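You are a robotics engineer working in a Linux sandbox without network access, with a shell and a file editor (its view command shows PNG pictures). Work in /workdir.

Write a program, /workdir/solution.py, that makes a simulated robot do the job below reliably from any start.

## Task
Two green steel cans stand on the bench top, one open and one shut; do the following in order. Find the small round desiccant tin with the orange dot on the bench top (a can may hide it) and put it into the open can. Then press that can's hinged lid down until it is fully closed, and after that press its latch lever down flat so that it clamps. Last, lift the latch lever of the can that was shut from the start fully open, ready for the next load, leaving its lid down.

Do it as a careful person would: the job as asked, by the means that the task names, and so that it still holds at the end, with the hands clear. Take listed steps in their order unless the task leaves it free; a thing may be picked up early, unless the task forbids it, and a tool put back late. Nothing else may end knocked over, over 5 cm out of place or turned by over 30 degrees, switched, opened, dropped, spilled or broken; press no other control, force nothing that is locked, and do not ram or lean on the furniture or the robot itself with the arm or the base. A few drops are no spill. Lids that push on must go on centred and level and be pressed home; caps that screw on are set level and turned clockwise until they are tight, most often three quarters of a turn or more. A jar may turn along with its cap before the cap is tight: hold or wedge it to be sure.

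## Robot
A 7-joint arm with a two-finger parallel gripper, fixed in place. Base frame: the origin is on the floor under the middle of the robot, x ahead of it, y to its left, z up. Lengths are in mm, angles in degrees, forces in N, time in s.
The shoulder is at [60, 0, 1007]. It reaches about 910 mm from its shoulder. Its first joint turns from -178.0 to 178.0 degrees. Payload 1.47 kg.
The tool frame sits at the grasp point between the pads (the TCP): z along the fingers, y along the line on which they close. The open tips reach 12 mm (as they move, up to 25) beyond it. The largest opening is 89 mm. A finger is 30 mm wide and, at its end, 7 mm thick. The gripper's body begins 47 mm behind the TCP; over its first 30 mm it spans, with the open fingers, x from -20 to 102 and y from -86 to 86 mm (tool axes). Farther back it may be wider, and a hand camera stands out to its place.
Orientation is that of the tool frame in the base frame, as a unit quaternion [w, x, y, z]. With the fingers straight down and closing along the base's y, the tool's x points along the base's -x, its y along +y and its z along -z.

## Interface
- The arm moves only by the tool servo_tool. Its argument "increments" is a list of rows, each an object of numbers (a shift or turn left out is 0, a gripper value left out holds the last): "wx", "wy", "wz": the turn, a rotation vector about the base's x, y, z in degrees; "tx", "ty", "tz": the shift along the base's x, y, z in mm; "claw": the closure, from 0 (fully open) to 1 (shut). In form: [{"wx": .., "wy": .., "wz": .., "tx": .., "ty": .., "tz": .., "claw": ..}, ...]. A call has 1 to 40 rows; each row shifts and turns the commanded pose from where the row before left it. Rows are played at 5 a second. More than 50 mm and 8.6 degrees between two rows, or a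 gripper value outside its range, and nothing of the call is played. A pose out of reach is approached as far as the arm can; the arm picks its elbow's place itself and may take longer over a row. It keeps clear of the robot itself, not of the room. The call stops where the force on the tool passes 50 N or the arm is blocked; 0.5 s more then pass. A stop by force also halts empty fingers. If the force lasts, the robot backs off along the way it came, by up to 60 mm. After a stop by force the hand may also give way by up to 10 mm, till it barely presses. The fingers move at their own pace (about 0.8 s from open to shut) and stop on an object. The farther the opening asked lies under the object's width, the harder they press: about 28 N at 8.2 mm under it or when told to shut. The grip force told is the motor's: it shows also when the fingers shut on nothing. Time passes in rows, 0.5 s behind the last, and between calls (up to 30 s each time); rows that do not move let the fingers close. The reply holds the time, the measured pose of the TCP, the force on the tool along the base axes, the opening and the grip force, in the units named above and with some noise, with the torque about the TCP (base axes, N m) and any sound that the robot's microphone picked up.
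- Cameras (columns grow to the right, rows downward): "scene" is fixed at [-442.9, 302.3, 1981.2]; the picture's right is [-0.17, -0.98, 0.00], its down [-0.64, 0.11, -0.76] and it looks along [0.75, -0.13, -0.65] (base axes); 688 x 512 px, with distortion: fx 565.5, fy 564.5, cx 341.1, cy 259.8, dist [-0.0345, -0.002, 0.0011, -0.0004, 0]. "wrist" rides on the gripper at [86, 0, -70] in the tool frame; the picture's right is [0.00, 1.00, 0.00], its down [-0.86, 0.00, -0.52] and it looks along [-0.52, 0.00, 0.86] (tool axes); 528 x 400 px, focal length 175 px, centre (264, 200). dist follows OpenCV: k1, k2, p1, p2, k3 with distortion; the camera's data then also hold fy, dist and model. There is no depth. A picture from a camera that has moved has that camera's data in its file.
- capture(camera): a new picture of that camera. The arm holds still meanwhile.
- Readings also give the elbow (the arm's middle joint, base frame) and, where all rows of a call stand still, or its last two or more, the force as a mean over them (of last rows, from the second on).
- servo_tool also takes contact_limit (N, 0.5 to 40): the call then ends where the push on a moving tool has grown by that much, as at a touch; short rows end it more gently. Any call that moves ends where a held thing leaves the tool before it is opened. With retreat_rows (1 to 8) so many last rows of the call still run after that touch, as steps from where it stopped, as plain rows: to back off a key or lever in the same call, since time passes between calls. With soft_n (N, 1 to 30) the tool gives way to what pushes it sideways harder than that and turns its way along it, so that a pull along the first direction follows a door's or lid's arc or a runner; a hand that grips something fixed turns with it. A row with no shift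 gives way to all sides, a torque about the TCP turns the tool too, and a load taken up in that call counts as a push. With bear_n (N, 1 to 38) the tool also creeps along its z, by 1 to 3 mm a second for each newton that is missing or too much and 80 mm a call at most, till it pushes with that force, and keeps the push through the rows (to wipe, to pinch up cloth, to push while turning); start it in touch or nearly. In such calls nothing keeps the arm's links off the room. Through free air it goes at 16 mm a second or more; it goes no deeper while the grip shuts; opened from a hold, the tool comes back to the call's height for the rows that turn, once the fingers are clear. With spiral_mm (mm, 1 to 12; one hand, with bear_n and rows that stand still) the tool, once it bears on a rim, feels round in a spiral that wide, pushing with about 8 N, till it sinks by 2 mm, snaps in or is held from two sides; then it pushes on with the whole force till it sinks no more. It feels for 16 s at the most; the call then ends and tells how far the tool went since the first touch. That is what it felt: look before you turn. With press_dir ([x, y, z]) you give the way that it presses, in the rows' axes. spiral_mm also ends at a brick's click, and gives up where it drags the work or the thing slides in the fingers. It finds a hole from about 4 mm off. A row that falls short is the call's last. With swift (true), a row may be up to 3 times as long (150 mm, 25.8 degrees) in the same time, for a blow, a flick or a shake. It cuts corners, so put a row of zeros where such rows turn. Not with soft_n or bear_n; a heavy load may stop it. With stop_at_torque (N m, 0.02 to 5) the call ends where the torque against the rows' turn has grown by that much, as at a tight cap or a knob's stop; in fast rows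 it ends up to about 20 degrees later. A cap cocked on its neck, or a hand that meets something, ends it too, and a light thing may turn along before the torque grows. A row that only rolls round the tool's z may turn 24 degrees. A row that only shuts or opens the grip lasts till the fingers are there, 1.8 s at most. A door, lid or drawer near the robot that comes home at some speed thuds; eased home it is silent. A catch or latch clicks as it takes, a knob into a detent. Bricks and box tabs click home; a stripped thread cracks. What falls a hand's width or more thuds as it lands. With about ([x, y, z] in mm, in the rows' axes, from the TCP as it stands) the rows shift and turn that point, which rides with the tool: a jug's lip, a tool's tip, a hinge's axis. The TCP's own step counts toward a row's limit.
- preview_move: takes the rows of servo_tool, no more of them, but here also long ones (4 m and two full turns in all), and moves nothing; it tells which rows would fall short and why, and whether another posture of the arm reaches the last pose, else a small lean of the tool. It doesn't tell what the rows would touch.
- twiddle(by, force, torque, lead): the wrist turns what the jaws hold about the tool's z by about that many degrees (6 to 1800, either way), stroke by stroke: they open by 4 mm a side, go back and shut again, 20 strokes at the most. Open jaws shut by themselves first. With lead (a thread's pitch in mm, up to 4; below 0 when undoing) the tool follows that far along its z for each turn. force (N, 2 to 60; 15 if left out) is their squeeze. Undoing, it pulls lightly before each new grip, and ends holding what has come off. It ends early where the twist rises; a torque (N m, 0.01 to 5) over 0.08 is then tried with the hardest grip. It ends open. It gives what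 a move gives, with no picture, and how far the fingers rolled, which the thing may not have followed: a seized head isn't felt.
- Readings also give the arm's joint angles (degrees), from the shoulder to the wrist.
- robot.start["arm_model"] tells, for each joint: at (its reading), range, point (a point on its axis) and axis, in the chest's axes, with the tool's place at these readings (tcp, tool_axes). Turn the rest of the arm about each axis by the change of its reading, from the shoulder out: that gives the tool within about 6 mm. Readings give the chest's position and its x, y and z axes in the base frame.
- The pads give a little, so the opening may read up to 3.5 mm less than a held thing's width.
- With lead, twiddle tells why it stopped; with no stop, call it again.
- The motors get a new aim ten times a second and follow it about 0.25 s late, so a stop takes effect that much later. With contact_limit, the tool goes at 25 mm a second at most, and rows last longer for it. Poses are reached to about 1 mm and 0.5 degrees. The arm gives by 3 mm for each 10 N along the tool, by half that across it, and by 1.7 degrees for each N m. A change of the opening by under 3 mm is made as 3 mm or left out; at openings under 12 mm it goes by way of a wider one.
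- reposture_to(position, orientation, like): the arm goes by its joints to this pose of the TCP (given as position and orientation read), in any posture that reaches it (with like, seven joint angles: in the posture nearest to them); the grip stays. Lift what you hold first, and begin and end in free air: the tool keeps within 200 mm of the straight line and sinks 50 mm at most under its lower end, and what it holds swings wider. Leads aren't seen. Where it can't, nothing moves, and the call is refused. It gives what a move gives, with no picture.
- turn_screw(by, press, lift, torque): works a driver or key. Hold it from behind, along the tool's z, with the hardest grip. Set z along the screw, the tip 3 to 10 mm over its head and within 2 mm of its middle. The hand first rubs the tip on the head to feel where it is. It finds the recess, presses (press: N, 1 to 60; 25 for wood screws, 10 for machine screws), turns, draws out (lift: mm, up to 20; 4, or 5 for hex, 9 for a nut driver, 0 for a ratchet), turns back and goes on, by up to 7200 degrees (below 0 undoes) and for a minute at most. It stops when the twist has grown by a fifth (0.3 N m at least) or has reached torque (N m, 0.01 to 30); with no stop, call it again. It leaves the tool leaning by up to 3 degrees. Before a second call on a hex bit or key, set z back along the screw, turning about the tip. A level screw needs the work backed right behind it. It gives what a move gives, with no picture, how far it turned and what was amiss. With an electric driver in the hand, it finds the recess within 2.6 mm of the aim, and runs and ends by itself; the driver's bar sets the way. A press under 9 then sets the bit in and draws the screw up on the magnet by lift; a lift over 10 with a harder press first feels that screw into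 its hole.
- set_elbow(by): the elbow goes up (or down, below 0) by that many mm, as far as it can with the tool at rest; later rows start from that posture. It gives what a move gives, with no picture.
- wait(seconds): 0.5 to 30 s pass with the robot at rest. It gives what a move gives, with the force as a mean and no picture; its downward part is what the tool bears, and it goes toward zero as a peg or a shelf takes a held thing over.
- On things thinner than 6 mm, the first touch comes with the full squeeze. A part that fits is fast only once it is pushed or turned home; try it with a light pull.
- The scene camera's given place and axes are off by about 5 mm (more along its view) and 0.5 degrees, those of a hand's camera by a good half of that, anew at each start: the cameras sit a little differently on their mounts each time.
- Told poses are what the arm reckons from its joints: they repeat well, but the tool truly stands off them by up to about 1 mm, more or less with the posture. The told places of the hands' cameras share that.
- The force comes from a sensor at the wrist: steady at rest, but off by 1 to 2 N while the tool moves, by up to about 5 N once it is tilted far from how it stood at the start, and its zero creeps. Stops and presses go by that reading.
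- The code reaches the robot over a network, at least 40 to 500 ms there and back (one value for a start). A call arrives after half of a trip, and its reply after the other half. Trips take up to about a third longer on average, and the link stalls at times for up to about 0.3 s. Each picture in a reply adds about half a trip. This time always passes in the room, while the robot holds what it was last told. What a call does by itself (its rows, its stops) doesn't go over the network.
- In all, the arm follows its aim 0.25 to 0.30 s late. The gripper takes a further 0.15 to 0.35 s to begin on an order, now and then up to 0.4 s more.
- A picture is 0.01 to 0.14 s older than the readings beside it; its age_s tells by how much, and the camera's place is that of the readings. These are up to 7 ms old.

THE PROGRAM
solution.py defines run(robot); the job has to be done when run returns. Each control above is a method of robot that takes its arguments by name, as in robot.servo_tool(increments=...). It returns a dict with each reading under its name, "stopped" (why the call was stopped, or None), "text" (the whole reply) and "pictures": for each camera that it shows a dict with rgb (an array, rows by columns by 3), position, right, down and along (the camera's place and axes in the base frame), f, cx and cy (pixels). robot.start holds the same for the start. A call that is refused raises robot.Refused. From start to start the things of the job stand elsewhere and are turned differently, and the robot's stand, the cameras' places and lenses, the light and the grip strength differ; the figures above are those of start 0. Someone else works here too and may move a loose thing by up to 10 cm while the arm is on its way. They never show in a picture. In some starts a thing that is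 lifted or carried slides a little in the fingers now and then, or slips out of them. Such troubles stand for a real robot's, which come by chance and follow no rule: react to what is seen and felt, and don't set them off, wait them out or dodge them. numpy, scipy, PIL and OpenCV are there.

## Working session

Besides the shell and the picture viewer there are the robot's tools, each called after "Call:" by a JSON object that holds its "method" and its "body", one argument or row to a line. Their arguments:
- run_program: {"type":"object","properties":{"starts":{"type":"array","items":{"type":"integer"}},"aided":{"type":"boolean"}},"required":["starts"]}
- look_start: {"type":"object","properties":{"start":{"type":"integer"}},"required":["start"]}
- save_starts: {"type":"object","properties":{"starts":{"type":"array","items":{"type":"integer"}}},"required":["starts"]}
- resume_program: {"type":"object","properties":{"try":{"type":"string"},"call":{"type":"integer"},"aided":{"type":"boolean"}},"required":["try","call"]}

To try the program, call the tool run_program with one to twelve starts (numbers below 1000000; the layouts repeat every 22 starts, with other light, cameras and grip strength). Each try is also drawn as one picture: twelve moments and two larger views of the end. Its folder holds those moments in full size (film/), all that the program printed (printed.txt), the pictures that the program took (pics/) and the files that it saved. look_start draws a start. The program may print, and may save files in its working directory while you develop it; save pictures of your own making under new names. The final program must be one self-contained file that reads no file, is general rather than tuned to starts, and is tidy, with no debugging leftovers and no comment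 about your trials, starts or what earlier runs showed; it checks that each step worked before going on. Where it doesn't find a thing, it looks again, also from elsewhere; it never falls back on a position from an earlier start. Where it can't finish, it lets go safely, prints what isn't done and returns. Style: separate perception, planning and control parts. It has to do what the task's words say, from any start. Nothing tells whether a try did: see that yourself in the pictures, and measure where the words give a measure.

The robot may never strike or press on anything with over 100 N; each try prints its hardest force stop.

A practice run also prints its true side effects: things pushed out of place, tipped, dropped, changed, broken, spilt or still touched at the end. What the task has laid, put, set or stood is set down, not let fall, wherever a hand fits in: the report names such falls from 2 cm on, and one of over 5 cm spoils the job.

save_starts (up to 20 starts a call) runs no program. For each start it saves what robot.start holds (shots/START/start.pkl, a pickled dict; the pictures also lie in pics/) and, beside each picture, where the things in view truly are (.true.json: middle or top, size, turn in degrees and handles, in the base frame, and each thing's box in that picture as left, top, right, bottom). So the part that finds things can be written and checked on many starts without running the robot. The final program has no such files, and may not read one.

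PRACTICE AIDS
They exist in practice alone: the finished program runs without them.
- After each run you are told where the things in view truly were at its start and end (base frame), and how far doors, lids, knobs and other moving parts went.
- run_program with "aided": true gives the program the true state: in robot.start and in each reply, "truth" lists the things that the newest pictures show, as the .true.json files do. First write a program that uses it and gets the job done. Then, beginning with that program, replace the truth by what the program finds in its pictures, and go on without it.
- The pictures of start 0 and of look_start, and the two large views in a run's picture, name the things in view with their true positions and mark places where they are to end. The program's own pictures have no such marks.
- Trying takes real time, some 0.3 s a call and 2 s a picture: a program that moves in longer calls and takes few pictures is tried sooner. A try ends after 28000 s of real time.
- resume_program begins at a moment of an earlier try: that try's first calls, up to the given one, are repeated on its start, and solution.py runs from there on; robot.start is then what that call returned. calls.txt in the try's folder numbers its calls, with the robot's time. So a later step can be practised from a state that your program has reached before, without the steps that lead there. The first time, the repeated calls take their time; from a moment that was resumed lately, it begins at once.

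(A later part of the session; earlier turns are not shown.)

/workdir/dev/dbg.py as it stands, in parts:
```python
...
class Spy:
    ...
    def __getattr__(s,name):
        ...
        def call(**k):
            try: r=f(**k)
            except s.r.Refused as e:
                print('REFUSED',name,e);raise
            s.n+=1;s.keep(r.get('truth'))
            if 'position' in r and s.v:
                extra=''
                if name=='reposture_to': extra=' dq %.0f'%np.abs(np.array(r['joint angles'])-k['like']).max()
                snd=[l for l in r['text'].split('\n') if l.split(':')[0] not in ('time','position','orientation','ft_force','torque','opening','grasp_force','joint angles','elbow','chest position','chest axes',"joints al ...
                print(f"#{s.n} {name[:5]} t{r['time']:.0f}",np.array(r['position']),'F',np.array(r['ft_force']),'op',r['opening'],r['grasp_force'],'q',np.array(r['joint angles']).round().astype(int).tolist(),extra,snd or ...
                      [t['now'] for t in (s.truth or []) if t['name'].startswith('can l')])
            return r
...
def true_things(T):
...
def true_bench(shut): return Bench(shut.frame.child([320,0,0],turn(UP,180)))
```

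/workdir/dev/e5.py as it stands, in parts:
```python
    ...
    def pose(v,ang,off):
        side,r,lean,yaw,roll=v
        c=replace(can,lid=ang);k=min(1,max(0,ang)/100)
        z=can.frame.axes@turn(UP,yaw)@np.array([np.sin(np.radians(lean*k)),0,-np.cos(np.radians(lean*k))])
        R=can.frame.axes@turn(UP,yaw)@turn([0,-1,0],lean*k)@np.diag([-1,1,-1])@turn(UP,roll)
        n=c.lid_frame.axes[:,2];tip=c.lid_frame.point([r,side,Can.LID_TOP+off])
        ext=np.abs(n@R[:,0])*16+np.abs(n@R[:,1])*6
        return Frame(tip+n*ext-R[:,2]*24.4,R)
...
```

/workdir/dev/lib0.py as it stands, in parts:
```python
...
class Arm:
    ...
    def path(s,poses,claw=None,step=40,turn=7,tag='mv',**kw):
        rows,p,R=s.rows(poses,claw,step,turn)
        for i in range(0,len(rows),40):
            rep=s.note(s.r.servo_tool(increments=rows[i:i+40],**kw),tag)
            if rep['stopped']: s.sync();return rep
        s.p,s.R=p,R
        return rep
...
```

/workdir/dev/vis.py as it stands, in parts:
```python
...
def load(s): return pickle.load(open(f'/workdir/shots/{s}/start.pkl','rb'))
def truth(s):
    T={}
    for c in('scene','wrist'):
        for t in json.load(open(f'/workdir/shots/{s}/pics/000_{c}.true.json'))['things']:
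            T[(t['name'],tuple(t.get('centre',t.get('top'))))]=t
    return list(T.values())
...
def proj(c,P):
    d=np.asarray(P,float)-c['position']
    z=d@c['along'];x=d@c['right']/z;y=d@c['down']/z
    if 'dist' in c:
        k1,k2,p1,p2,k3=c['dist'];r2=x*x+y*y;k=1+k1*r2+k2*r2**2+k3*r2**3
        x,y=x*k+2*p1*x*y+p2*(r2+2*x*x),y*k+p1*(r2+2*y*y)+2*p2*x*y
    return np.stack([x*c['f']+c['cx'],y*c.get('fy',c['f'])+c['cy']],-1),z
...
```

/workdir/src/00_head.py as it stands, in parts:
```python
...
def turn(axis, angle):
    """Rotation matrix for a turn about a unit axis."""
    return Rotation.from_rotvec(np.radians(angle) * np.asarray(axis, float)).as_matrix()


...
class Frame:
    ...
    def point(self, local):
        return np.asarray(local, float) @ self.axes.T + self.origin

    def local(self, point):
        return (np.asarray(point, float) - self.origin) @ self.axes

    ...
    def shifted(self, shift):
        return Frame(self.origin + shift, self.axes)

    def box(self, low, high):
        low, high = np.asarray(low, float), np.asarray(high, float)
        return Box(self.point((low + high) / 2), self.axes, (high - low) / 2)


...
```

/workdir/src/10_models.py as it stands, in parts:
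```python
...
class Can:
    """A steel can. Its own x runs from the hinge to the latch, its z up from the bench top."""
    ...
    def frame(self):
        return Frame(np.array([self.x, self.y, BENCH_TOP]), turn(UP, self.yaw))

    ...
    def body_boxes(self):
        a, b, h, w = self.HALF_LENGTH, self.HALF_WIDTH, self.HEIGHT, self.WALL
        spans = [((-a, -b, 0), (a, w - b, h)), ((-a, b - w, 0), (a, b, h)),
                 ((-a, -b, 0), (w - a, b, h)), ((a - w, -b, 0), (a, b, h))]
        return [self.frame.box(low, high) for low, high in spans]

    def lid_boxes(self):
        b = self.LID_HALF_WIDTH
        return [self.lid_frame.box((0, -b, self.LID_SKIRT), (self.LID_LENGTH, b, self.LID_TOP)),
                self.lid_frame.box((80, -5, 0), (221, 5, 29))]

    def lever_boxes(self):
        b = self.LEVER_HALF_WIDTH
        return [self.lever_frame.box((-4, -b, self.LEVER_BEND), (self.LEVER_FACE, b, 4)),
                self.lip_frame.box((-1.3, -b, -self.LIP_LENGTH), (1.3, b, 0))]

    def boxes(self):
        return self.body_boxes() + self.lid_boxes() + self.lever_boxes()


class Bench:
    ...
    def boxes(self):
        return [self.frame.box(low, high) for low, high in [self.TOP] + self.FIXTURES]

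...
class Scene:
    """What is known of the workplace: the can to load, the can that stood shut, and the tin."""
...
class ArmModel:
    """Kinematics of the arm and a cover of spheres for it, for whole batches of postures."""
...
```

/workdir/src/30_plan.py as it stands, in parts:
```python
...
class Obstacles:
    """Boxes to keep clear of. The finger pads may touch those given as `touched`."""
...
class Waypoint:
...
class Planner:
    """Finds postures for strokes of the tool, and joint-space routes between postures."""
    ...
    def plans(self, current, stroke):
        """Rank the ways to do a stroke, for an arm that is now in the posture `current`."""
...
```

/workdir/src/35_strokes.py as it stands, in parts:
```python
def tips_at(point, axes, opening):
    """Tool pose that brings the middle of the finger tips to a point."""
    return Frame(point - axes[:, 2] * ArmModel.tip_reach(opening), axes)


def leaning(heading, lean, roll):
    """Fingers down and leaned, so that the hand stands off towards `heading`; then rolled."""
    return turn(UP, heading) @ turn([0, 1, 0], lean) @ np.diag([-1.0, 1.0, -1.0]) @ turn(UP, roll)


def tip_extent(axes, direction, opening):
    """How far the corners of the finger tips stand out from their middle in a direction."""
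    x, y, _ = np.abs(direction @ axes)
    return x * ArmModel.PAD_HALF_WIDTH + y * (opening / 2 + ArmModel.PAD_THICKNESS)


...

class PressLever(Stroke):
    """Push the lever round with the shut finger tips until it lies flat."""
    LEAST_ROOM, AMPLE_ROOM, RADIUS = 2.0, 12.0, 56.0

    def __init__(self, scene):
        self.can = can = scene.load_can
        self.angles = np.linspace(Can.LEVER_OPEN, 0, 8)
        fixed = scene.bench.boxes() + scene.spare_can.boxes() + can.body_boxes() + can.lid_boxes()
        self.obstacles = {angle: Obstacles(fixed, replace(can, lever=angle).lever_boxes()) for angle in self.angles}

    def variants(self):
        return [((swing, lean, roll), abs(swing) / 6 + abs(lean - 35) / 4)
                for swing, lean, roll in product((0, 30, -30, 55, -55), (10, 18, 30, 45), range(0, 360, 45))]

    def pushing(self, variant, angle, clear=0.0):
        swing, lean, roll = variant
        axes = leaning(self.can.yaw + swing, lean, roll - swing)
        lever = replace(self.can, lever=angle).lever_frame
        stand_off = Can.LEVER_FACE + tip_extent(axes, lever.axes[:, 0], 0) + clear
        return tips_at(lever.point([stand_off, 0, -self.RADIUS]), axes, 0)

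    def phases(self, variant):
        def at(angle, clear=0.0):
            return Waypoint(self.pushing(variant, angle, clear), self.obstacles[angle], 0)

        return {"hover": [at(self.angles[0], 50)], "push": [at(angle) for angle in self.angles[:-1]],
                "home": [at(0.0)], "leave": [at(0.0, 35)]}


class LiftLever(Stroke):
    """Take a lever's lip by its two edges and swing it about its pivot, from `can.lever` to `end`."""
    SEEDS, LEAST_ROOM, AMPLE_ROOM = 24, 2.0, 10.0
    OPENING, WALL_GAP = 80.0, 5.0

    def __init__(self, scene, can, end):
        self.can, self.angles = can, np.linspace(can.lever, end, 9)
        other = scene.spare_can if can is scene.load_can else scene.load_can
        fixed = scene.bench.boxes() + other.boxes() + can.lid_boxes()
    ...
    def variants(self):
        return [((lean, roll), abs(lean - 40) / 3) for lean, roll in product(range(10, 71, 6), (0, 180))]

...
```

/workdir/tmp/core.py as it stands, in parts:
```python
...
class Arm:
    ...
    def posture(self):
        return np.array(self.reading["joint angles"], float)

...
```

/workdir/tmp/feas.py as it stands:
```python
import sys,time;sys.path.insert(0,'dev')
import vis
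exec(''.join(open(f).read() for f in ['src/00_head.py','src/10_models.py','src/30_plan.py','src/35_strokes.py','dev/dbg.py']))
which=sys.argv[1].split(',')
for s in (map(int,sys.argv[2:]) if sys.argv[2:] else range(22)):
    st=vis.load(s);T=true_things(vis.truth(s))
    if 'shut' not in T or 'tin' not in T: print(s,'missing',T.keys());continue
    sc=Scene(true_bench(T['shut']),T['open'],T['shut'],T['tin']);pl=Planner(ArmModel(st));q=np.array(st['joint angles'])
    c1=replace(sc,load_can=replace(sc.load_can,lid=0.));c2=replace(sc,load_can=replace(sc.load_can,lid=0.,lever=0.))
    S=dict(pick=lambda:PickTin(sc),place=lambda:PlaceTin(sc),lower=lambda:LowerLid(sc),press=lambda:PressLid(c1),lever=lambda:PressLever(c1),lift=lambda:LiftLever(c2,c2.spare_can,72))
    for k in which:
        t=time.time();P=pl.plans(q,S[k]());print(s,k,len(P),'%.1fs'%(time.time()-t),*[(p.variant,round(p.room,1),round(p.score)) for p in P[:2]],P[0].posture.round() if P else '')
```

View /workdir/runs/012_start13/film.png

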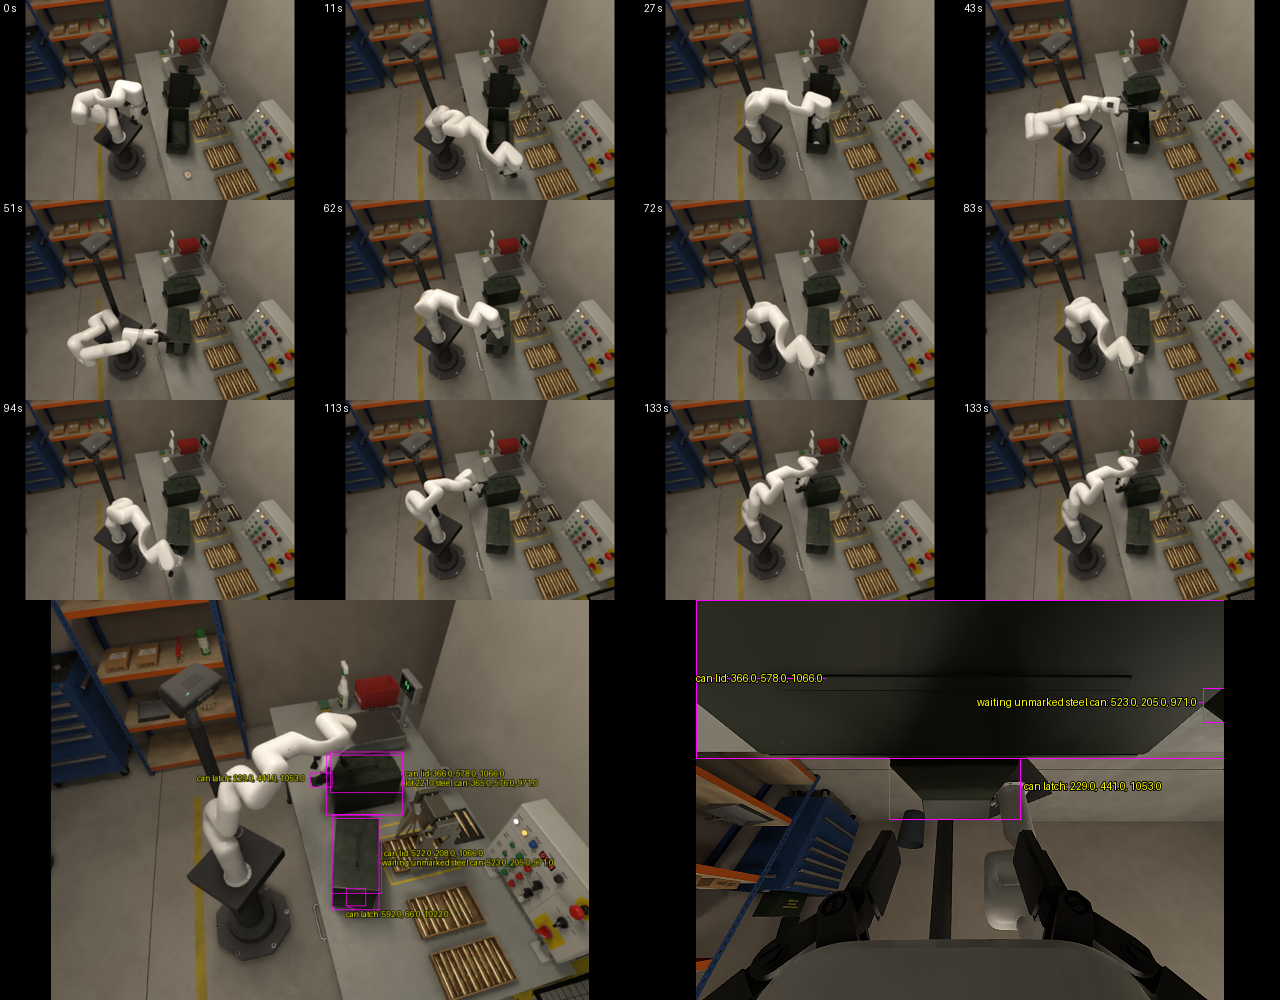

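```bash
cd /workdir && python3 - <<'E'
p='src/35_strokes.py';s=open(p).read()
a=s.index("class PressLever");b=s.index("class LiftLever")
s=s[:a]+'''class PressLever(Stroke):
    """Push the lever round with the shut finger tips until it lies flat."""
    SEEDS, LEAST_ROOM, AMPLE_ROOM = 4, 2.0, 12.0

    def __init__(self, scene):
        self.can = can = scene.load_can
        self.angles = np.linspace(Can.LEVER_OPEN, 0, 8)
        fixed = scene.bench.boxes() + scene.spare_can.boxes() + can.body_boxes() + can.lid_boxes()
        self.obstacles = {angle: Obstacles(fixed, replace(can, lever=angle).lever_boxes()) for angle in self.angles}

    def variants(self):
        stands = [(0, 5), (0, 15), (0, 30)] + list(product((45, -45, 75, -75, 90, -90), (15, 30, 45, 60)))
        return [((swing, lean, roll, rock, radius), abs(swing) / 8 + abs(lean - 30) / 5 + rock / 5 + (54 - radius) / 3)
                for (swing, lean), roll, rock, radius in product(stands, range(0, 360, 45), (0, 35), (54, 40))]

    def pushing(self, variant, angle, clear=0.0):
        """Tool pose that holds the lever at an angle, or stands `clear` mm off its face."""
        swing, lean, roll, rock, radius = variant
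        rocked = turn(self.can.frame.axes[:, 1], -rock * angle / Can.LEVER_OPEN)
        axes = rocked @ leaning(self.can.yaw + swing, lean, roll - swing)
        lever = replace(self.can, lever=angle).lever_frame
        stand_off = Can.LEVER_FACE + tip_extent(axes, lever.axes[:, 0], 0) + clear
        height = min(-radius, tip_extent(axes, lever.axes[:, 2], 0) - 60) if False else -radius
        return tips_at(lever.point([stand_off, 8 * np.sin(np.radians(swing)), height]), axes, 0)

    def phases(self, variant):
        def at(angle, clear=0.0):
            return Waypoint(self.pushing(variant, angle, clear), self.obstacles[angle], 0)

        flat = at(0.0)
        away = flat.pose.shifted(self.can.frame.axes[:, 0] * 6 - flat.pose.axes[:, 2] * 30)
        return {"hover": [at(self.angles[0], 40)], "push": [at(angle) for angle in self.angles[:-1]],
                "home": [flat], "leave": [at(0.0, 4), replace(flat, pose=away)]}


'''+s[b:]
s=s.replace("abs(lean - 40) / 3) for lean, roll in product(range(10, 71, 6), (0, 180))]","abs(lean - 60) / 3) for lean, roll in product(range(36, 91, 6), (0, 180))]")
open(p,'w').write(s)
E
python3 tmp/feas.py lever,lift | sort -k2,2 -s
```

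```text
0 lever 0 1.3s 
1 lever 634 2.4s ((0, 30, 315, 0, 54), 12.7, 77) ((0, 30, 0, 0, 54), 15.3, 77) [  53.  -23.  -60.  106.   10.   91. -145.]
2 lever 425 2.4s ((0, 30, 135, 0, 54), 12.7, 77) ((0, 30, 180, 0, 54), 15.3, 77) [  55.  -14.   14.  110.  -23.   97. -109.]
3 lever 6 1.4s ((-90, 60, 0, 0, 40), 2.1, 1) ((-90, 60, 0, 35, 40), 2.1, -5) [  96.  -53. -127.   49.   19.   80.    9.]
4 lever 473 2.2s ((-45, 30, 270, 0, 54), 14.6, 69) ((0, 30, 45, 35, 54), 12.7, 69) [ 101.  -45.  -85.   84.  -16.   90. -121.]
5 lever 83 1.7s ((-75, 45, 45, 35, 54), 11.7, 53) ((-75, 45, 45, 35, 54), 11.7, 53) [ 52.  23. -63.  88.  68.  81. -22.]
6 lever 504 2.4s ((0, 30, 135, 0, 54), 12.7, 77) ((0, 30, 225, 0, 54), 12.7, 76) [  95.  -28.  -22.  120.  -37.  101. -107.]
7 lever 340 1.9s ((-45, 30, 90, 35, 54), 14.6, 61) ((-45, 30, 270, 0, 40), 14.6, 60) [  8.   5. -15.  94.  12.  59.  26.]
8 lever 87 1.6s ((-75, 60, 225, 0, 54), 13.9, 57) ((-75, 60, 225, 0, 40), 13.9, 52) [ 108.  -51. -113.   67.   13.   69. -140.]
9 lever 514 2.2s ((0, 30, 0, 0, 54), 15.3, 73) ((0, 30, 45, 0, 54), 12.7, 73) [  15.   20.  -45.   74.   35.  114. -135.]
10 lever 536 2.3s ((0, 30, 315, 0, 54), 12.7, 77) ((0, 30, 0, 0, 54), 15.3, 76) [  65.  -65.  -65.   90.  -31.  107. -119.]
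11 lever 50 1.6s ((0, 15, 0, 35, 54), 11.3, 59) ((0, 15, 0, 35, 54), 11.3, 58) [ 67.   9. -17.  86.  19.  74. 125.]
12 lever 457 2.4s ((0, 30, 135, 0, 54), 12.7, 76) ((0, 30, 135, 0, 54), 12.7, 76) [  99.  -18.  -17.  113.  -32.   97. -110.]
13 lever 443 2.0s ((-45, 30, 270, 0, 54), 14.6, 69) ((-45, 30, 270, 0, 54), 14.6, 68) [   9.   12.  -24.   85.   35.   84. -136.]
14 lever 496 2.4s ((0, 30, 315, 0, 54), 12.7, 75) ((0, 30, 0, 0, 54), 15.3, 75) [  32.  -68.  -29.  140.   -3.   86. -100.]
15 lever 310 2.2s ((0, 30, 135, 0, 54), 12.7, 76) ((0, 30, 180, 0, 54), 15.3, 76) [  79.  -15.    9.  111.  -25.   97. -110.]
16 lever 296 1.8s ((45, 30, 270, 0, 54), 14.6, 68) ((45, 45, 270, 0, 54), 13.1, 66) [ 91.  32. -65.  74.   1.  80. -64.]
17 lever 617 2.5s ((0, 30, 0, 0, 54), 15.3, 76) ((0, 30, 315, 0, 54), 12.7, 76) [  38.   -8.  -54.  101.   22.   93. -109.]
18 lever 0 1.3s 
19 lever 113 1.8s ((45, 30, 90, 0, 54), 14.6, 61) ((45, 30, 90, 35, 54), 14.6, 60) [ 30.  41.  61.  54. -66. 109. 147.]
20 lever 235 1.9s ((-45, 30, 270, 35, 54), 14.6, 61) ((-45, 30, 270, 35, 54), 14.6, 61) [ 121.  -33.  -98.   85.  -30.   66. -133.]
21 lever 384 2.4s ((0, 30, 135, 0, 54), 12.7, 76) ((0, 30, 135, 0, 54), 12.7, 76) [ 101.  -10.  -20.  106.  -30.   98. -108.]
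0 lift 82 0.2s ((60, 180), 18.4, 73) ((60, 180), 18.4, 73) [ 75. -13.   4. 139. -91.  28. -70.]
1 lift 43 0.2s ((60, 180), 17.5, 74) ((60, 180), 17.5, 74) [ 72. -32.  17. 154. -74.  31. -75.]
2 lift 55 0.2s ((60, 180), 18.4, 74) ((60, 180), 18.4, 74) [ 70. -40.  11. 161. -77.  25. -81.]
3 lift 113 0.2s ((60, 180), 18.4, 75) ((60, 180), 18.4, 74) [  94.  -49.  -45.  155. -101.   67.  -77.]
4 lift 55 0.2s ((60, 180), 18.4, 74) ((60, 180), 18.4, 74) [ 88. -39.  -3. 160. -83.  35. -78.]
5 lift 25 0.1s ((48, 180), 19.9, 70) ((48, 180), 19.9, 70) [103. -13.  -2. 133. -59.  46. -86.]
6 lift 73 0.2s ((54, 180), 19.4, 71) ((54, 180), 19.4, 71) [114. -56. -31. 162. -85.  55. -93.]
7 lift 56 0.2s ((60, 180), 18.4, 72) ((60, 0), 18.4, 72) [ 108.  -56.  -44.  161. -105.   46.  -91.]
8 lift 26 0.2s ((84, 0), 11.9, 63) ((84, 0), 11.9, 63) [  59.   23.   -0.  110. -108.   63.  136.]
9 lift 71 0.2s ((54, 180), 19.4, 70) ((54, 180), 19.4, 70) [108. -53. -28. 162. -83.  49. -93.]
10 lift 110 0.2s ((60, 180), 11.7, 75) ((60, 180), 11.7, 74) [ 84. -42. -39. 155. -98.  58. -76.]
11 lift 93 0.2s ((60, 180), 18.4, 74) ((60, 180), 18.4, 73) [ 82. -22.   3. 147. -86.  33. -71.]
12 lift 93 0.2s ((60, 0), 18.4, 72) ((66, 180), 17.0, 71) [108. -33. -27. 153. -96.  42. 106.]
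13 lift 91 0.2s ((60, 0), 18.4, 71) ((66, 180), 17.0, 71) [108. -32. -27. 153. -96.  42. 106.]
14 lift 44 0.2s ((60, 180), 17.3, 74) ((60, 180), 17.3, 74) [ 90. -30.   3. 153. -80.  39. -73.]
15 lift 45 0.2s ((60, 180), 17.4, 74) ((60, 180), 17.4, 73) [ 90. -30.   3. 153. -80.  39. -73.]
16 lift 95 0.2s ((60, 0), 18.4, 72) ((66, 180), 17.0, 71) [108. -33. -27. 153. -96.  42. 105.]
17 lift 88 0.2s ((60, 180), 18.4, 74) ((60, 180), 18.4, 74) [ 82. -22.   3. 147. -86.  33. -71.]
18 lift 54 0.2s ((60, 0), 18.4, 71) ((54, 0), 18.9, 70) [  99.  -27.  -33.  148. -104.   29.  105.]
19 lift 76 0.2s ((60, 0), 18.4, 72) ((54, 0), 19.4, 70) [104. -22. -29. 144. -99.  33. 108.]
20 lift 60 0.2s ((60, 180), 18.4, 73) ((60, 0), 18.4, 72) [ 108.  -56.  -44.  161. -105.   46.  -91.]
21 lift 93 0.2s ((60, 0), 18.4, 72) ((66, 180), 17.0, 71) [108. -33. -27. 153. -96.  42. 106.]
```

```bash
cd /workdir && cat > tmp/rs.py <<'E'
import sys,time;sys.path.insert(0,'dev')
import vis
exec(''.join(open(f).read() for f in ['src/00_head.py','src/10_models.py','src/30_plan.py','src/35_strokes.py','dev/dbg.py']))
rng=np.random.default_rng(0)
class X(Stroke):
    SEEDS=4;LEAST_ROOM=1;AMPLE_ROOM=15
    def __init__(s,sc):
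        s.can=can=replace(sc.load_can,lid=0.,lever=0.)
        s.o=Obstacles(sc.bench.boxes()+sc.spare_can.boxes()+can.body_boxes()+can.lid_boxes(),can.lever_boxes())
    def variants(s): return [((int(rng.uniform(-180,180)),int(rng.uniform(0,100)),int(rng.uniform(0,360)),int(rng.choice([0,0,50,89])),int(rng.choice([-1,1])),int(rng.uniform(-22,22)),int(rng.uniform(30,55))),0) for i in range(12000)]
    def phases(s,v):
        sw,lean,roll,op,f,y,r=v
        ax=leaning(s.can.yaw+sw,lean,roll);L=s.can.lever_frame;n=L.axes[:,0]
        ext=abs(n@ax[:,0])*16+abs(n@ax[:,1])*(7 if op==0 else 3.5)
        p=L.point([6.5+ext,y,-r])-(f*(op/2+3.5)*ax[:,1] if op else 0)
        # shank must not cut the lever by more than a little
        if (ax[:,2]@n)>0.25: p=p+[0,0,5000]
        return {'a':[Waypoint(tips_at(p,ax,op),s.o,op)]}
for s in map(int,sys.argv[1:]):
    st=vis.load(s);T=true_things(vis.truth(s))
    sc=Scene(true_bench(T['shut']),T['open'],T['shut'],T['tin']);pl=Planner(ArmModel(st));q=np.array(st['joint angles'])
    x=X(sc);V=x.variants();P=[]
    for op in (0,50,89):
        x.variants=lambda:[v for v in V if v[0][3]==op]
        P=pl.plans(q,x);print(s,op,len(P));seen=set()
        for p in P:
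            if p.variant in seen: continue
            seen.add(p.variant);print('  ',p.variant,round(p.room,1),round(p.score),p.posture.round())
            if len(seen)>7: break
E
python3 tmp/rs.py 0 18 3
```

```text
0 0 27
   (89, 42, 251, 0, 1, 21, 40) 9.1 49 [ 65.  45.  -8.  49. -36.  92. -12.]
   (91, 48, 255, 0, -1, 17, 36) 8.3 47 [ 78.  46. -31.  56. -26.  85. -11.]
   (89, 53, 252, 0, 1, 7, 45) 5.7 36 [ 64.  45.  -3.  54. -50.  92.  -5.]
   (88, 51, 267, 0, -1, 11, 38) 4.3 30 [ 74.  48. -25.  51. -32.  89.   4.]
   (84, 54, 271, 0, -1, 15, 35) 8.2 25 [-96. -71.  99.  37.  16.  96.  -7.]
   (89, 28, 70, 0, 1, 19, 33) 7.3 23 [-106.  -52.  130.   41.   10.   93.  149.]
   (94, 32, 250, 0, -1, 13, 31) 2.0 22 [ 66.  41. -18.  53. -21.  86. -23.]
   (83, 47, 248, 0, 1, -2, 46) 4.3 16 [ 64.  55.  -9.  35. -39.  99. -14.]
0 50 7
   (83, 53, 278, 50, -1, -8, 33) 7.2 29 [ 60.  53.   3.  36. -54. 103.  17.]
   (108, 5, 98, 50, -1, 21, 34) 2.3 14 [ 72.  53. -64.  42.  43. 100. 150.]
   (86, 58, 249, 50, -1, -6, 49) 1.9 13 [ 63.  53.  -3.  41. -55.  98. -11.]
0 89 22
   (-19, 4, 129, 89, 1, 21, 46) 7.7 40 [ 62.  45. -32.  44.  23.  99. -45.]
   (32, 0, 182, 89, 1, 14, 39) 4.9 34 [ 65.  39. -33.  55.  20.  91. -44.]
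   (80, 43, 116, 89, 1, 21, 47) 3.7 29 [  71.   46.  -27.   48.  -23.   94. -148.]
   (-103, 13, 51, 89, 1, 17, 37) 2.5 24 [ 61.  39. -34.  55.  34.  93. -45.]
   (-160, 5, 176, 89, -1, 14, 30) 2.8 22 [ 83.  51. -77.  59.  54.  96. 129.]
   (-65, 2, 91, 89, 1, 6, 38) 1.9 20 [ 58.  42. -25.  47.  18.  95. -36.]
   (88, 48, 99, 89, 1, 1, 48) 1.7 16 [  40.   46.   38.   53.  -72.  102. -157.]
   (98, 36, 122, 89, 1, -15, 31) 1.1 15 [  74.   33.  -36.   70.  -17.   72. -160.]
18 0 3
   (100, 18, 266, 0, 1, 19, 48) 2.7 12 [ 59.  50. -26.  36.   2.  93. -14.]
18 50 4
   (106, 43, 289, 50, -1, 14, 31) 5.7 37 [ 70.  36. -25.  64. -29.  78.  16.]
   (-121, 26, 245, 50, -1, -20, 33) 1.1 11 [ 62.  42. -56.  60.  60.  90. 160.]
18 89 9
   (99, 46, 282, 89, -1, 15, 39) 9.9 53 [ 56.  41.  -2.  54. -45.  89.  18.]
   (-101, 34, 256, 89, -1, -18, 45) 6.4 34 [ 47.  47. -40.  47.  62. 100. 158.]
   (119, 1, 144, 89, 1, -21, 45) 4.2 24 [  26.   45.   20.   43.  -15.   93. -157.]
   (97, 29, 278, 89, -1, 11, 38) 2.2 15 [ 57.  47. -22.  41. -13.  91.   1.]
   (-109, 39, 255, 89, -1, -16, 34) 1.9 4 [-125.  -44.  128.   58.   72.   97.  158.]
3 0 181
   (-78, 56, 290, 0, 1, -21, 47) 14.9 75 [  93.  -89.  -60.   50.  -54.   97. -137.]
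   (-78, 80, 66, 0, 1, -12, 54) 15.4 73 [  87.  -73. -112.   57.   18.   82.  -30.]
   (-74, 64, 306, 0, 1, -8, 45) 15.6 65 [  97.  -86.  -70.   38.  -38.   98. -131.]
   (-79, 93, 72, 0, -1, -15, 49) 15.2 64 [-63.  60. -10.  56.  92. 112. -44.]
   (-73, 83, 82, 0, -1, -14, 51) 15.3 63 [ 95. -87. -88.  38.  -6.  95.  -5.]
   (-78, 95, 235, 0, 1, -20, 54) 15.5 63 [-47.  71. -50.  55. 131. 130. 126.]
   (-77, 96, 104, 0, -1, -21, 40) 15.2 63 [-72.  64.  11.  50.  79. 107.  -8.]
   (-77, 94, 88, 0, 1, -18, 52) 14.6 62 [-57.  66. -26.  51. 107. 120. -25.]
3 50 54
   (-88, 89, 103, 50, 1, -20, 47) 13.5 56 [-95.  55.  48.  74.  53.  77.  -9.]
   (-74, 94, 273, 50, -1, 10, 44) 11.0 49 [ 100. -105.  -47.   43.  -38.   93. -161.]
   (-81, 57, 286, 50, -1, 1, 46) 7.5 45 [  95.  -89.  -60.   52.  -54.   92. -136.]
   (-96, 25, 270, 50, -1, -21, 43) 7.4 45 [  97.  -75.  -68.   57.  -71.   98. -131.]
   (-73, 65, 284, 50, 1, -1, 33) 8.7 41 [  98.  -92.  -58.   40.  -50.  101. -151.]
   (-76, 97, 270, 50, -1, 6, 44) 9.2 39 [ 101.  -66. -145.   50.   62.   98.  162.]
   (-78, 88, 82, 50, 1, -8, 44) 8.4 38 [-50.  60. -37.  56. 110. 121. -29.]
   (-102, 31, 78, 50, 1, -19, 36) 7.3 37 [-33.  30. -26.  70.  44.  76.  -4.]
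3 89 119
   (-80, 84, 297, 89, -1, -10, 32) 15.3 73 [  95.  -98.  -55.   49.  -38.   86. -133.]
   (-80, 55, 286, 89, -1, -12, 51) 12.8 66 [  96.  -81.  -72.   48.  -43.   90. -140.]
   (-78, 73, 264, 89, 1, -21, 53) 14.9 63 [-52.  62. -34.  51.  94. 113. 147.]
   (-77, 73, 91, 89, -1, -8, 31) 14.3 61 [-60.  57. -12.  52.  77. 105. -24.]
   (-76, 50, 101, 89, 1, -11, 45) 14.5 60 [ 104.  -64. -111.   37.   -8.   92.   21.]
   (-77, 51, 281, 89, 1, -7, 52) 9.1 52 [  91.  -94.  -59.   56.  -61.   98. -146.]
   (-72, 68, 270, 89, 1, 12, 53) 11.7 47 [ 102.  -96.  -55.   36.  -53.  101. -169.]
   (-75, 45, 97, 89, -1, -9, 39) 8.3 44 [100. -92. -46.  45. -77. 109.  28.]
```

```bash
cd /workdir && python3 - <<'E'
p='src/10_models.py';s=open(p).read()
s=s.replace('''        a, b, h, w = self.HALF_LENGTH, self.HALF_WIDTH, self.HEIGHT, self.WALL
        spans''','''        """The four walls, or one block where the lid is down."""
        a, b, h, w = self.HALF_LENGTH, self.HALF_WIDTH, self.HEIGHT, self.WALL
        if self.lid == 0:
            return [self.frame.box((-a, -b, 0), (a, b, h))]
        spans''')
open(p,'w').write(s)
E
sed -i 's/range(12000)/range(40000)/; s/SEEDS=4/SEEDS=3/; s/int(rng.uniform(0,100))/int(rng.uniform(0,75))/' tmp/rs.py; python3 tmp/rs.py 18 0
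```

```text
18 0 4
   (102, 19, 267, 0, 1, 17, 50) 2.2 16 [ 60.  47. -26.  43.   0.  90. -15.]
   (107, 27, 89, 0, 1, 15, 30) 2.0 13 [ 72.  45. -42.  52.   2.  83. 162.]
   (99, 26, 77, 0, 1, 20, 40) 1.8 -3 [-110.  -55.  126.   37.   17.   94.  153.]
18 50 10
   (100, 41, 267, 50, -1, 19, 40) 4.2 29 [ 77.  53. -55.  48.   1.  85. -14.]
   (106, 32, 289, 50, -1, 14, 31) 2.8 25 [ 67.  39. -28.  57. -14.  81.   8.]
   (93, 54, 287, 50, -1, -7, 30) 2.1 14 [ 55.  50.   9.  42. -60. 102.  27.]
   (131, 6, 319, 50, -1, 16, 30) 1.3 7 [42. 45. -1. 37. -4. 94.  7.]
18 89 22
   (100, 45, 295, 89, -1, 11, 33) 7.4 43 [ 76.  41. -39.  62. -21.  79.  22.]
   (99, 35, 282, 89, -1, 15, 39) 6.7 40 [ 61.  43. -21.  50. -21.  86.   8.]
   (-105, 42, 62, 89, 1, -13, 31) 6.3 38 [ 54.  44. -53.  59.  75. 101. -40.]
   (86, 51, 297, 89, -1, 3, 38) 9.9 38 [ 74.  64. -67.  34.   5.  99.  22.]
   (82, 2, 117, 89, 1, -20, 33) 4.9 28 [  47.   45.  -27.   42.   17.   96. -158.]
   (-103, 10, 51, 89, 1, 17, 37) 2.8 25 [ 60.  43. -40.  50.  36.  94. -36.]
   (-154, 1, 231, 89, 1, -21, 48) 3.9 24 [  17.   48.   43.   45.  -30.   94. -151.]
   (98, 27, 122, 89, 1, -15, 31) 1.9 22 [  53.   37.  -13.   55.  -19.   85. -154.]
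0 0 70
   (85, 44, 252, 0, -1, 21, 44) 11.2 47 [ 65.  52.  -8.  38. -37.  98.  -9.]
   (84, 50, 260, 0, -1, 20, 43) 11.4 44 [ 64.  56.  -2.  35. -47. 102.   1.]
   (89, 38, 248, 0, 1, 20, 30) 7.9 41 [ 65.  46. -13.  44. -29.  93. -19.]
   (90, 45, 270, 0, -1, 21, 44) 6.1 37 [ 63.  43.  -1.  53. -44.  91.  11.]
   (85, 45, 254, 0, -1, 15, 41) 8.6 37 [ 64.  52.  -7.  38. -39.  98.  -8.]
   (86, 54, 276, 0, 1, 14, 43) 6.5 35 [ 64.  51.   0.  45. -53.  99.  20.]
   (89, 44, 257, 0, 1, 5, 45) 3.7 28 [ 83.  52. -51.  54.  -6.  83. -17.]
   (97, 19, 265, 0, 1, 21, 39) 2.8 25 [ 65.  42. -25.  50.  -2.  87. -19.]
0 50 30
   (87, 55, 252, 50, -1, 10, 40) 10.9 48 [ 64.  52.  -3.  40. -52.  98. -10.]
   (89, 37, 258, 50, -1, 17, 31) 10.5 43 [ 63.  50. -17.  36. -25.  95. -14.]
   (99, 29, 269, 50, -1, 19, 41) 6.5 40 [ 64.  38. -20.  56. -16.  81. -12.]
   (94, 67, 249, 50, -1, 10, 38) 3.8 28 [ 60.  44.   9.  60. -71.  95.  -4.]
   (87, 66, 243, 50, -1, 0, 40) 4.3 26 [ 79.  59. -42.  44. -31.  90. -22.]
   (88, 27, 261, 50, -1, 13, 50) 4.4 21 [ 61.  49. -23.  39. -10.  92. -14.]
   (96, 58, 290, 50, -1, 0, 33) 1.7 21 [ 77.  36. -24.  71. -45.  78.  29.]
   (92, 48, 311, 50, 1, 16, 39) 1.3 18 [ 80.  52. -38.  52. -19.  84.  43.]
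0 89 136
   (84, 49, 276, 89, -1, 13, 44) 14.4 65 [ 60.  48.  -1.  43. -48.  98.  15.]
   (93, 42, 273, 89, -1, 15, 45) 10.5 56 [ 66.  39. -18.  58. -31.  82.   3.]
   (99, 51, 285, 89, -1, 14, 33) 10.0 54 [ 73.  32. -21.  72. -41.  75.  18.]
   (88, 39, 260, 89, -1, 17, 36) 11.8 48 [ 64.  51. -24.  36. -20.  94. -14.]
   (78, 46, 128, 89, 1, 11, 36) 7.2 43 [  70.   46.  -24.   48.  -28.   97. -133.]
   (89, 54, 290, 89, -1, 0, 37) 7.2 41 [ 52.  39.  12.  60. -60.  94.  34.]
   (89, 44, 263, 89, -1, 10, 32) 8.1 41 [ 81.  60. -71.  44.  14.  88. -23.]
   (57, 7, 28, 89, -1, 15, 31) 8.7 39 [ 60.  45. -23.  40.  10.  99. 142.]
```

```bash
cd /workdir && cat > tmp/ov.py <<'E'
import sys,time;sys.path.insert(0,'dev')
import vis
exec(''.join(open(f).read() for f in ['src/00_head.py','src/10_models.py','dev/dbg.py']))
ims=[]
for s in map(int,sys.argv[1:]):
    st=vis.load(s);T=true_things(vis.truth(s));B=true_bench(T['shut']);print(s,B.frame.local(T['tin']),B.frame.local(T['open'].frame.origin))
    c=st['pictures']['scene'];k=4
    uv,_=vis.proj(c,B.frame.point([430,-350,120]));u0,v0=int(max(uv[0]-90,0)),int(max(uv[1]-90,0))
    im=c['rgb'][v0:v0+180,u0:u0+180,::-1];im=cv2.resize((255*(im/255.)**.7).astype(np.uint8),None,fx=k,fy=k,interpolation=cv2.INTER_CUBIC)
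    for b in B.boxes()[2:4]:
        C=np.array([b.centre+b.axes@(b.half*[i,j,l]) for i in(-1,1) for j in(-1,1) for l in(-1,1)]);P=((vis.proj(c,C)[0]-[u0,v0]+.5)*k).astype(int)
        for i in range(8):
            for d in(1,2,4):
                if not i&d: cv2.line(im,tuple(P[i]),tuple(P[i|d]),(0,0,255),1)
    ims.append(np.pad(im,((0,720-im.shape[0]),(0,720-im.shape[1]),(0,0))))
cv2.imwrite('tmp/a.png',np.vstack([np.hstack(ims[:2]),np.hstack(ims[2:4])]))
E
python3 tmp/ov.py 7 0 13 17
```

```text
7 [ 332.6 -478.7    7. ] [  96.3 -311.6    0. ]
0 [ 278.1 -622.3    7. ] [ 132.3 -286.3    0. ]
13 [ 153.  -675.3    7. ] [ 167.1 -371.2    0. ]
17 [ 218.  -603.2    7. ] [ 123.4 -382.     0. ]
```

View /workdir/tmp/a.png

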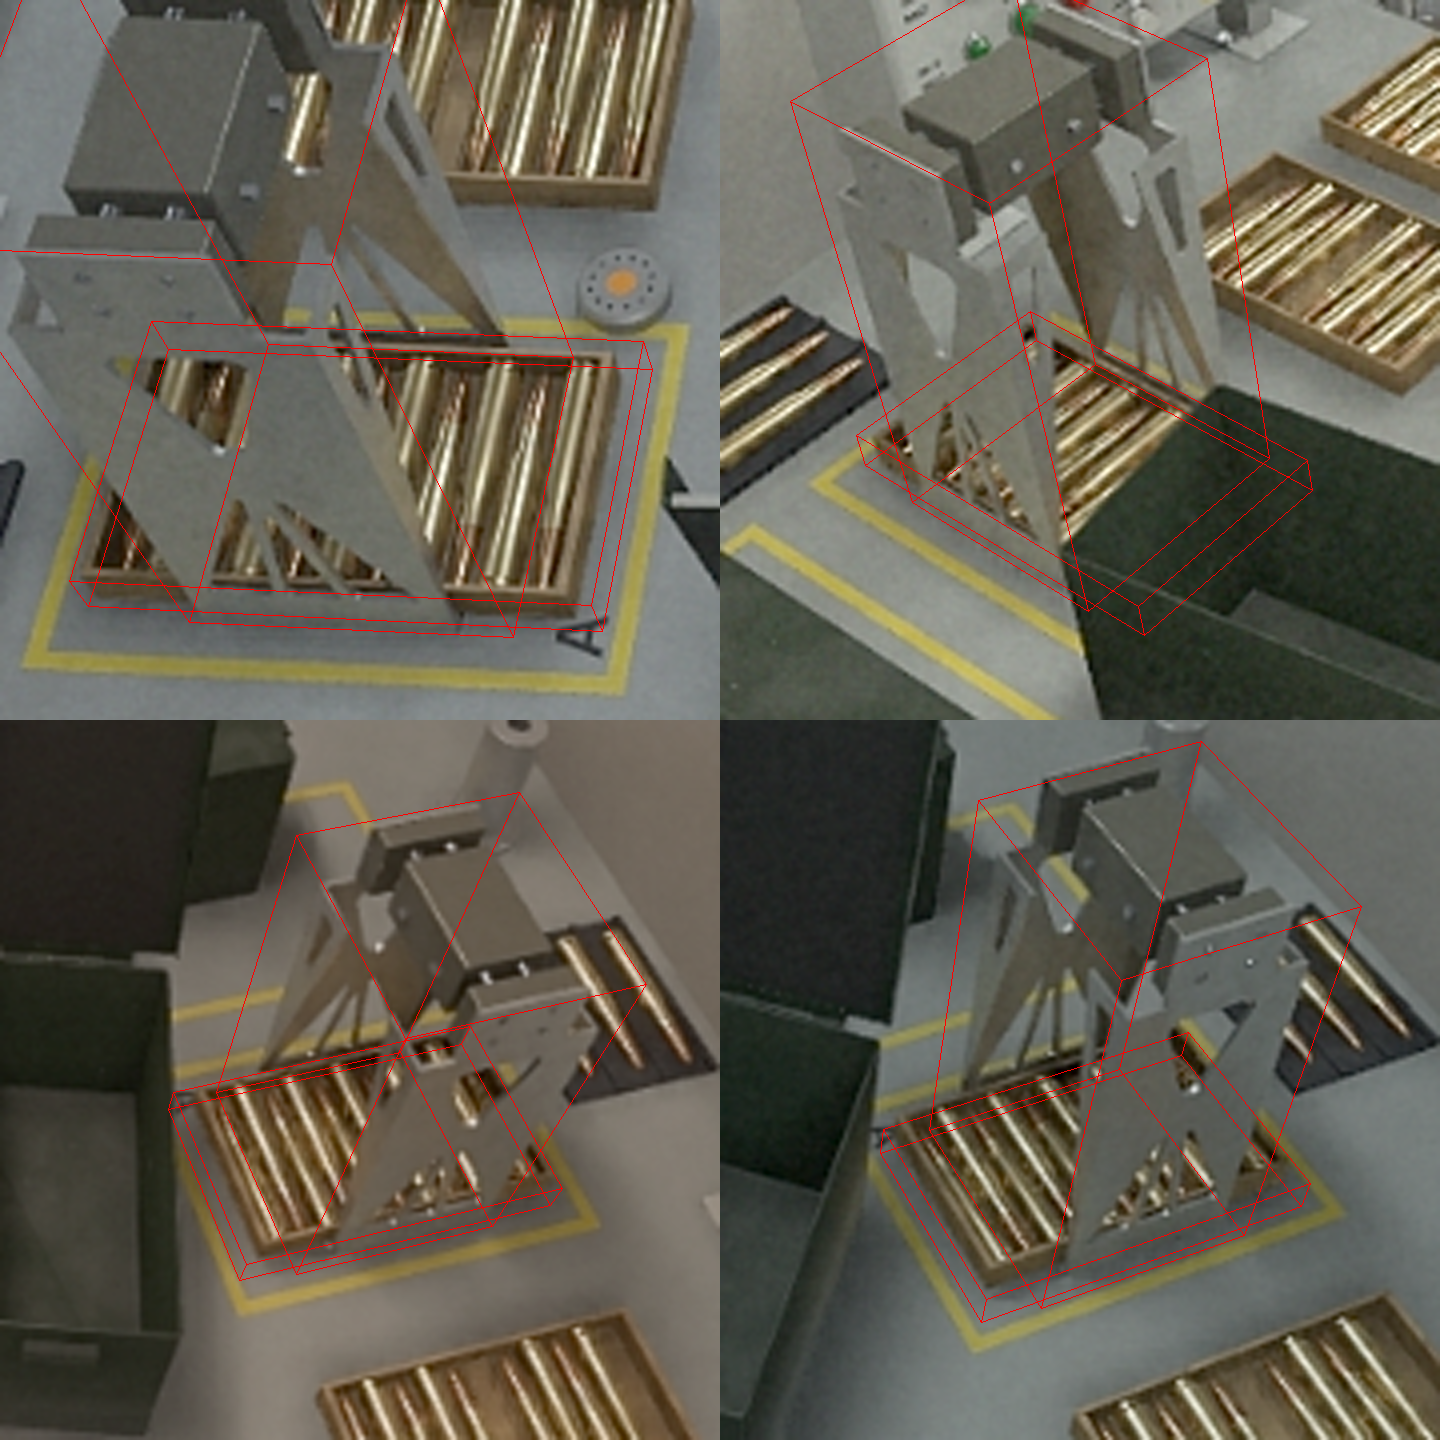

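```bash
cd /workdir && cat > tmp/rect2.py <<'E'
import sys,time;sys.path.insert(0,'dev')
import vis
exec(''.join(open(f).read() for f in ['src/00_head.py','src/10_models.py','dev/dbg.py']))
ims=[]
for a in sys.argv[1:]:
    s,z=map(int,a.split(':'))
    st=vis.load(s);T=true_things(vis.truth(s));B=true_bench(T['shut'])
    c=st['pictures']['scene']
    ys,xs=np.meshgrid(np.arange(-200,-950,-1.),np.arange(680,260,-1.))
    uv,_=vis.proj(c,B.frame.point(np.stack([xs,ys,xs*0+z],-1)))
    # correct by the tin
    im=cv2.remap(c['rgb'][:,:,::-1].copy(),uv[...,0].astype(np.float32),uv[...,1].astype(np.float32),cv2.INTER_CUBIC);im=(255*(im/255.)**.7).astype(np.uint8)
    for x in range(300,680,50): cv2.line(im,(0,680-x),(750,680-x),(255,0,0),1);cv2.putText(im,str(x),(0,680-x),0,.4,(0,0,255))
    for y in range(-250,-950,-50): cv2.line(im,(-200-y,0),(-200-y,420),(255,0,0),1);cv2.putText(im,str(y),(-200-y,12),0,.4,(0,0,255))
    ims.append(im)
cv2.imwrite('tmp/a.png',np.vstack([np.hstack(ims[:2]),np.hstack(ims[2:4])]))
E
python3 tmp/rect2.py 7:22 17:22 13:22 17:0
```

```text
(no output)
```

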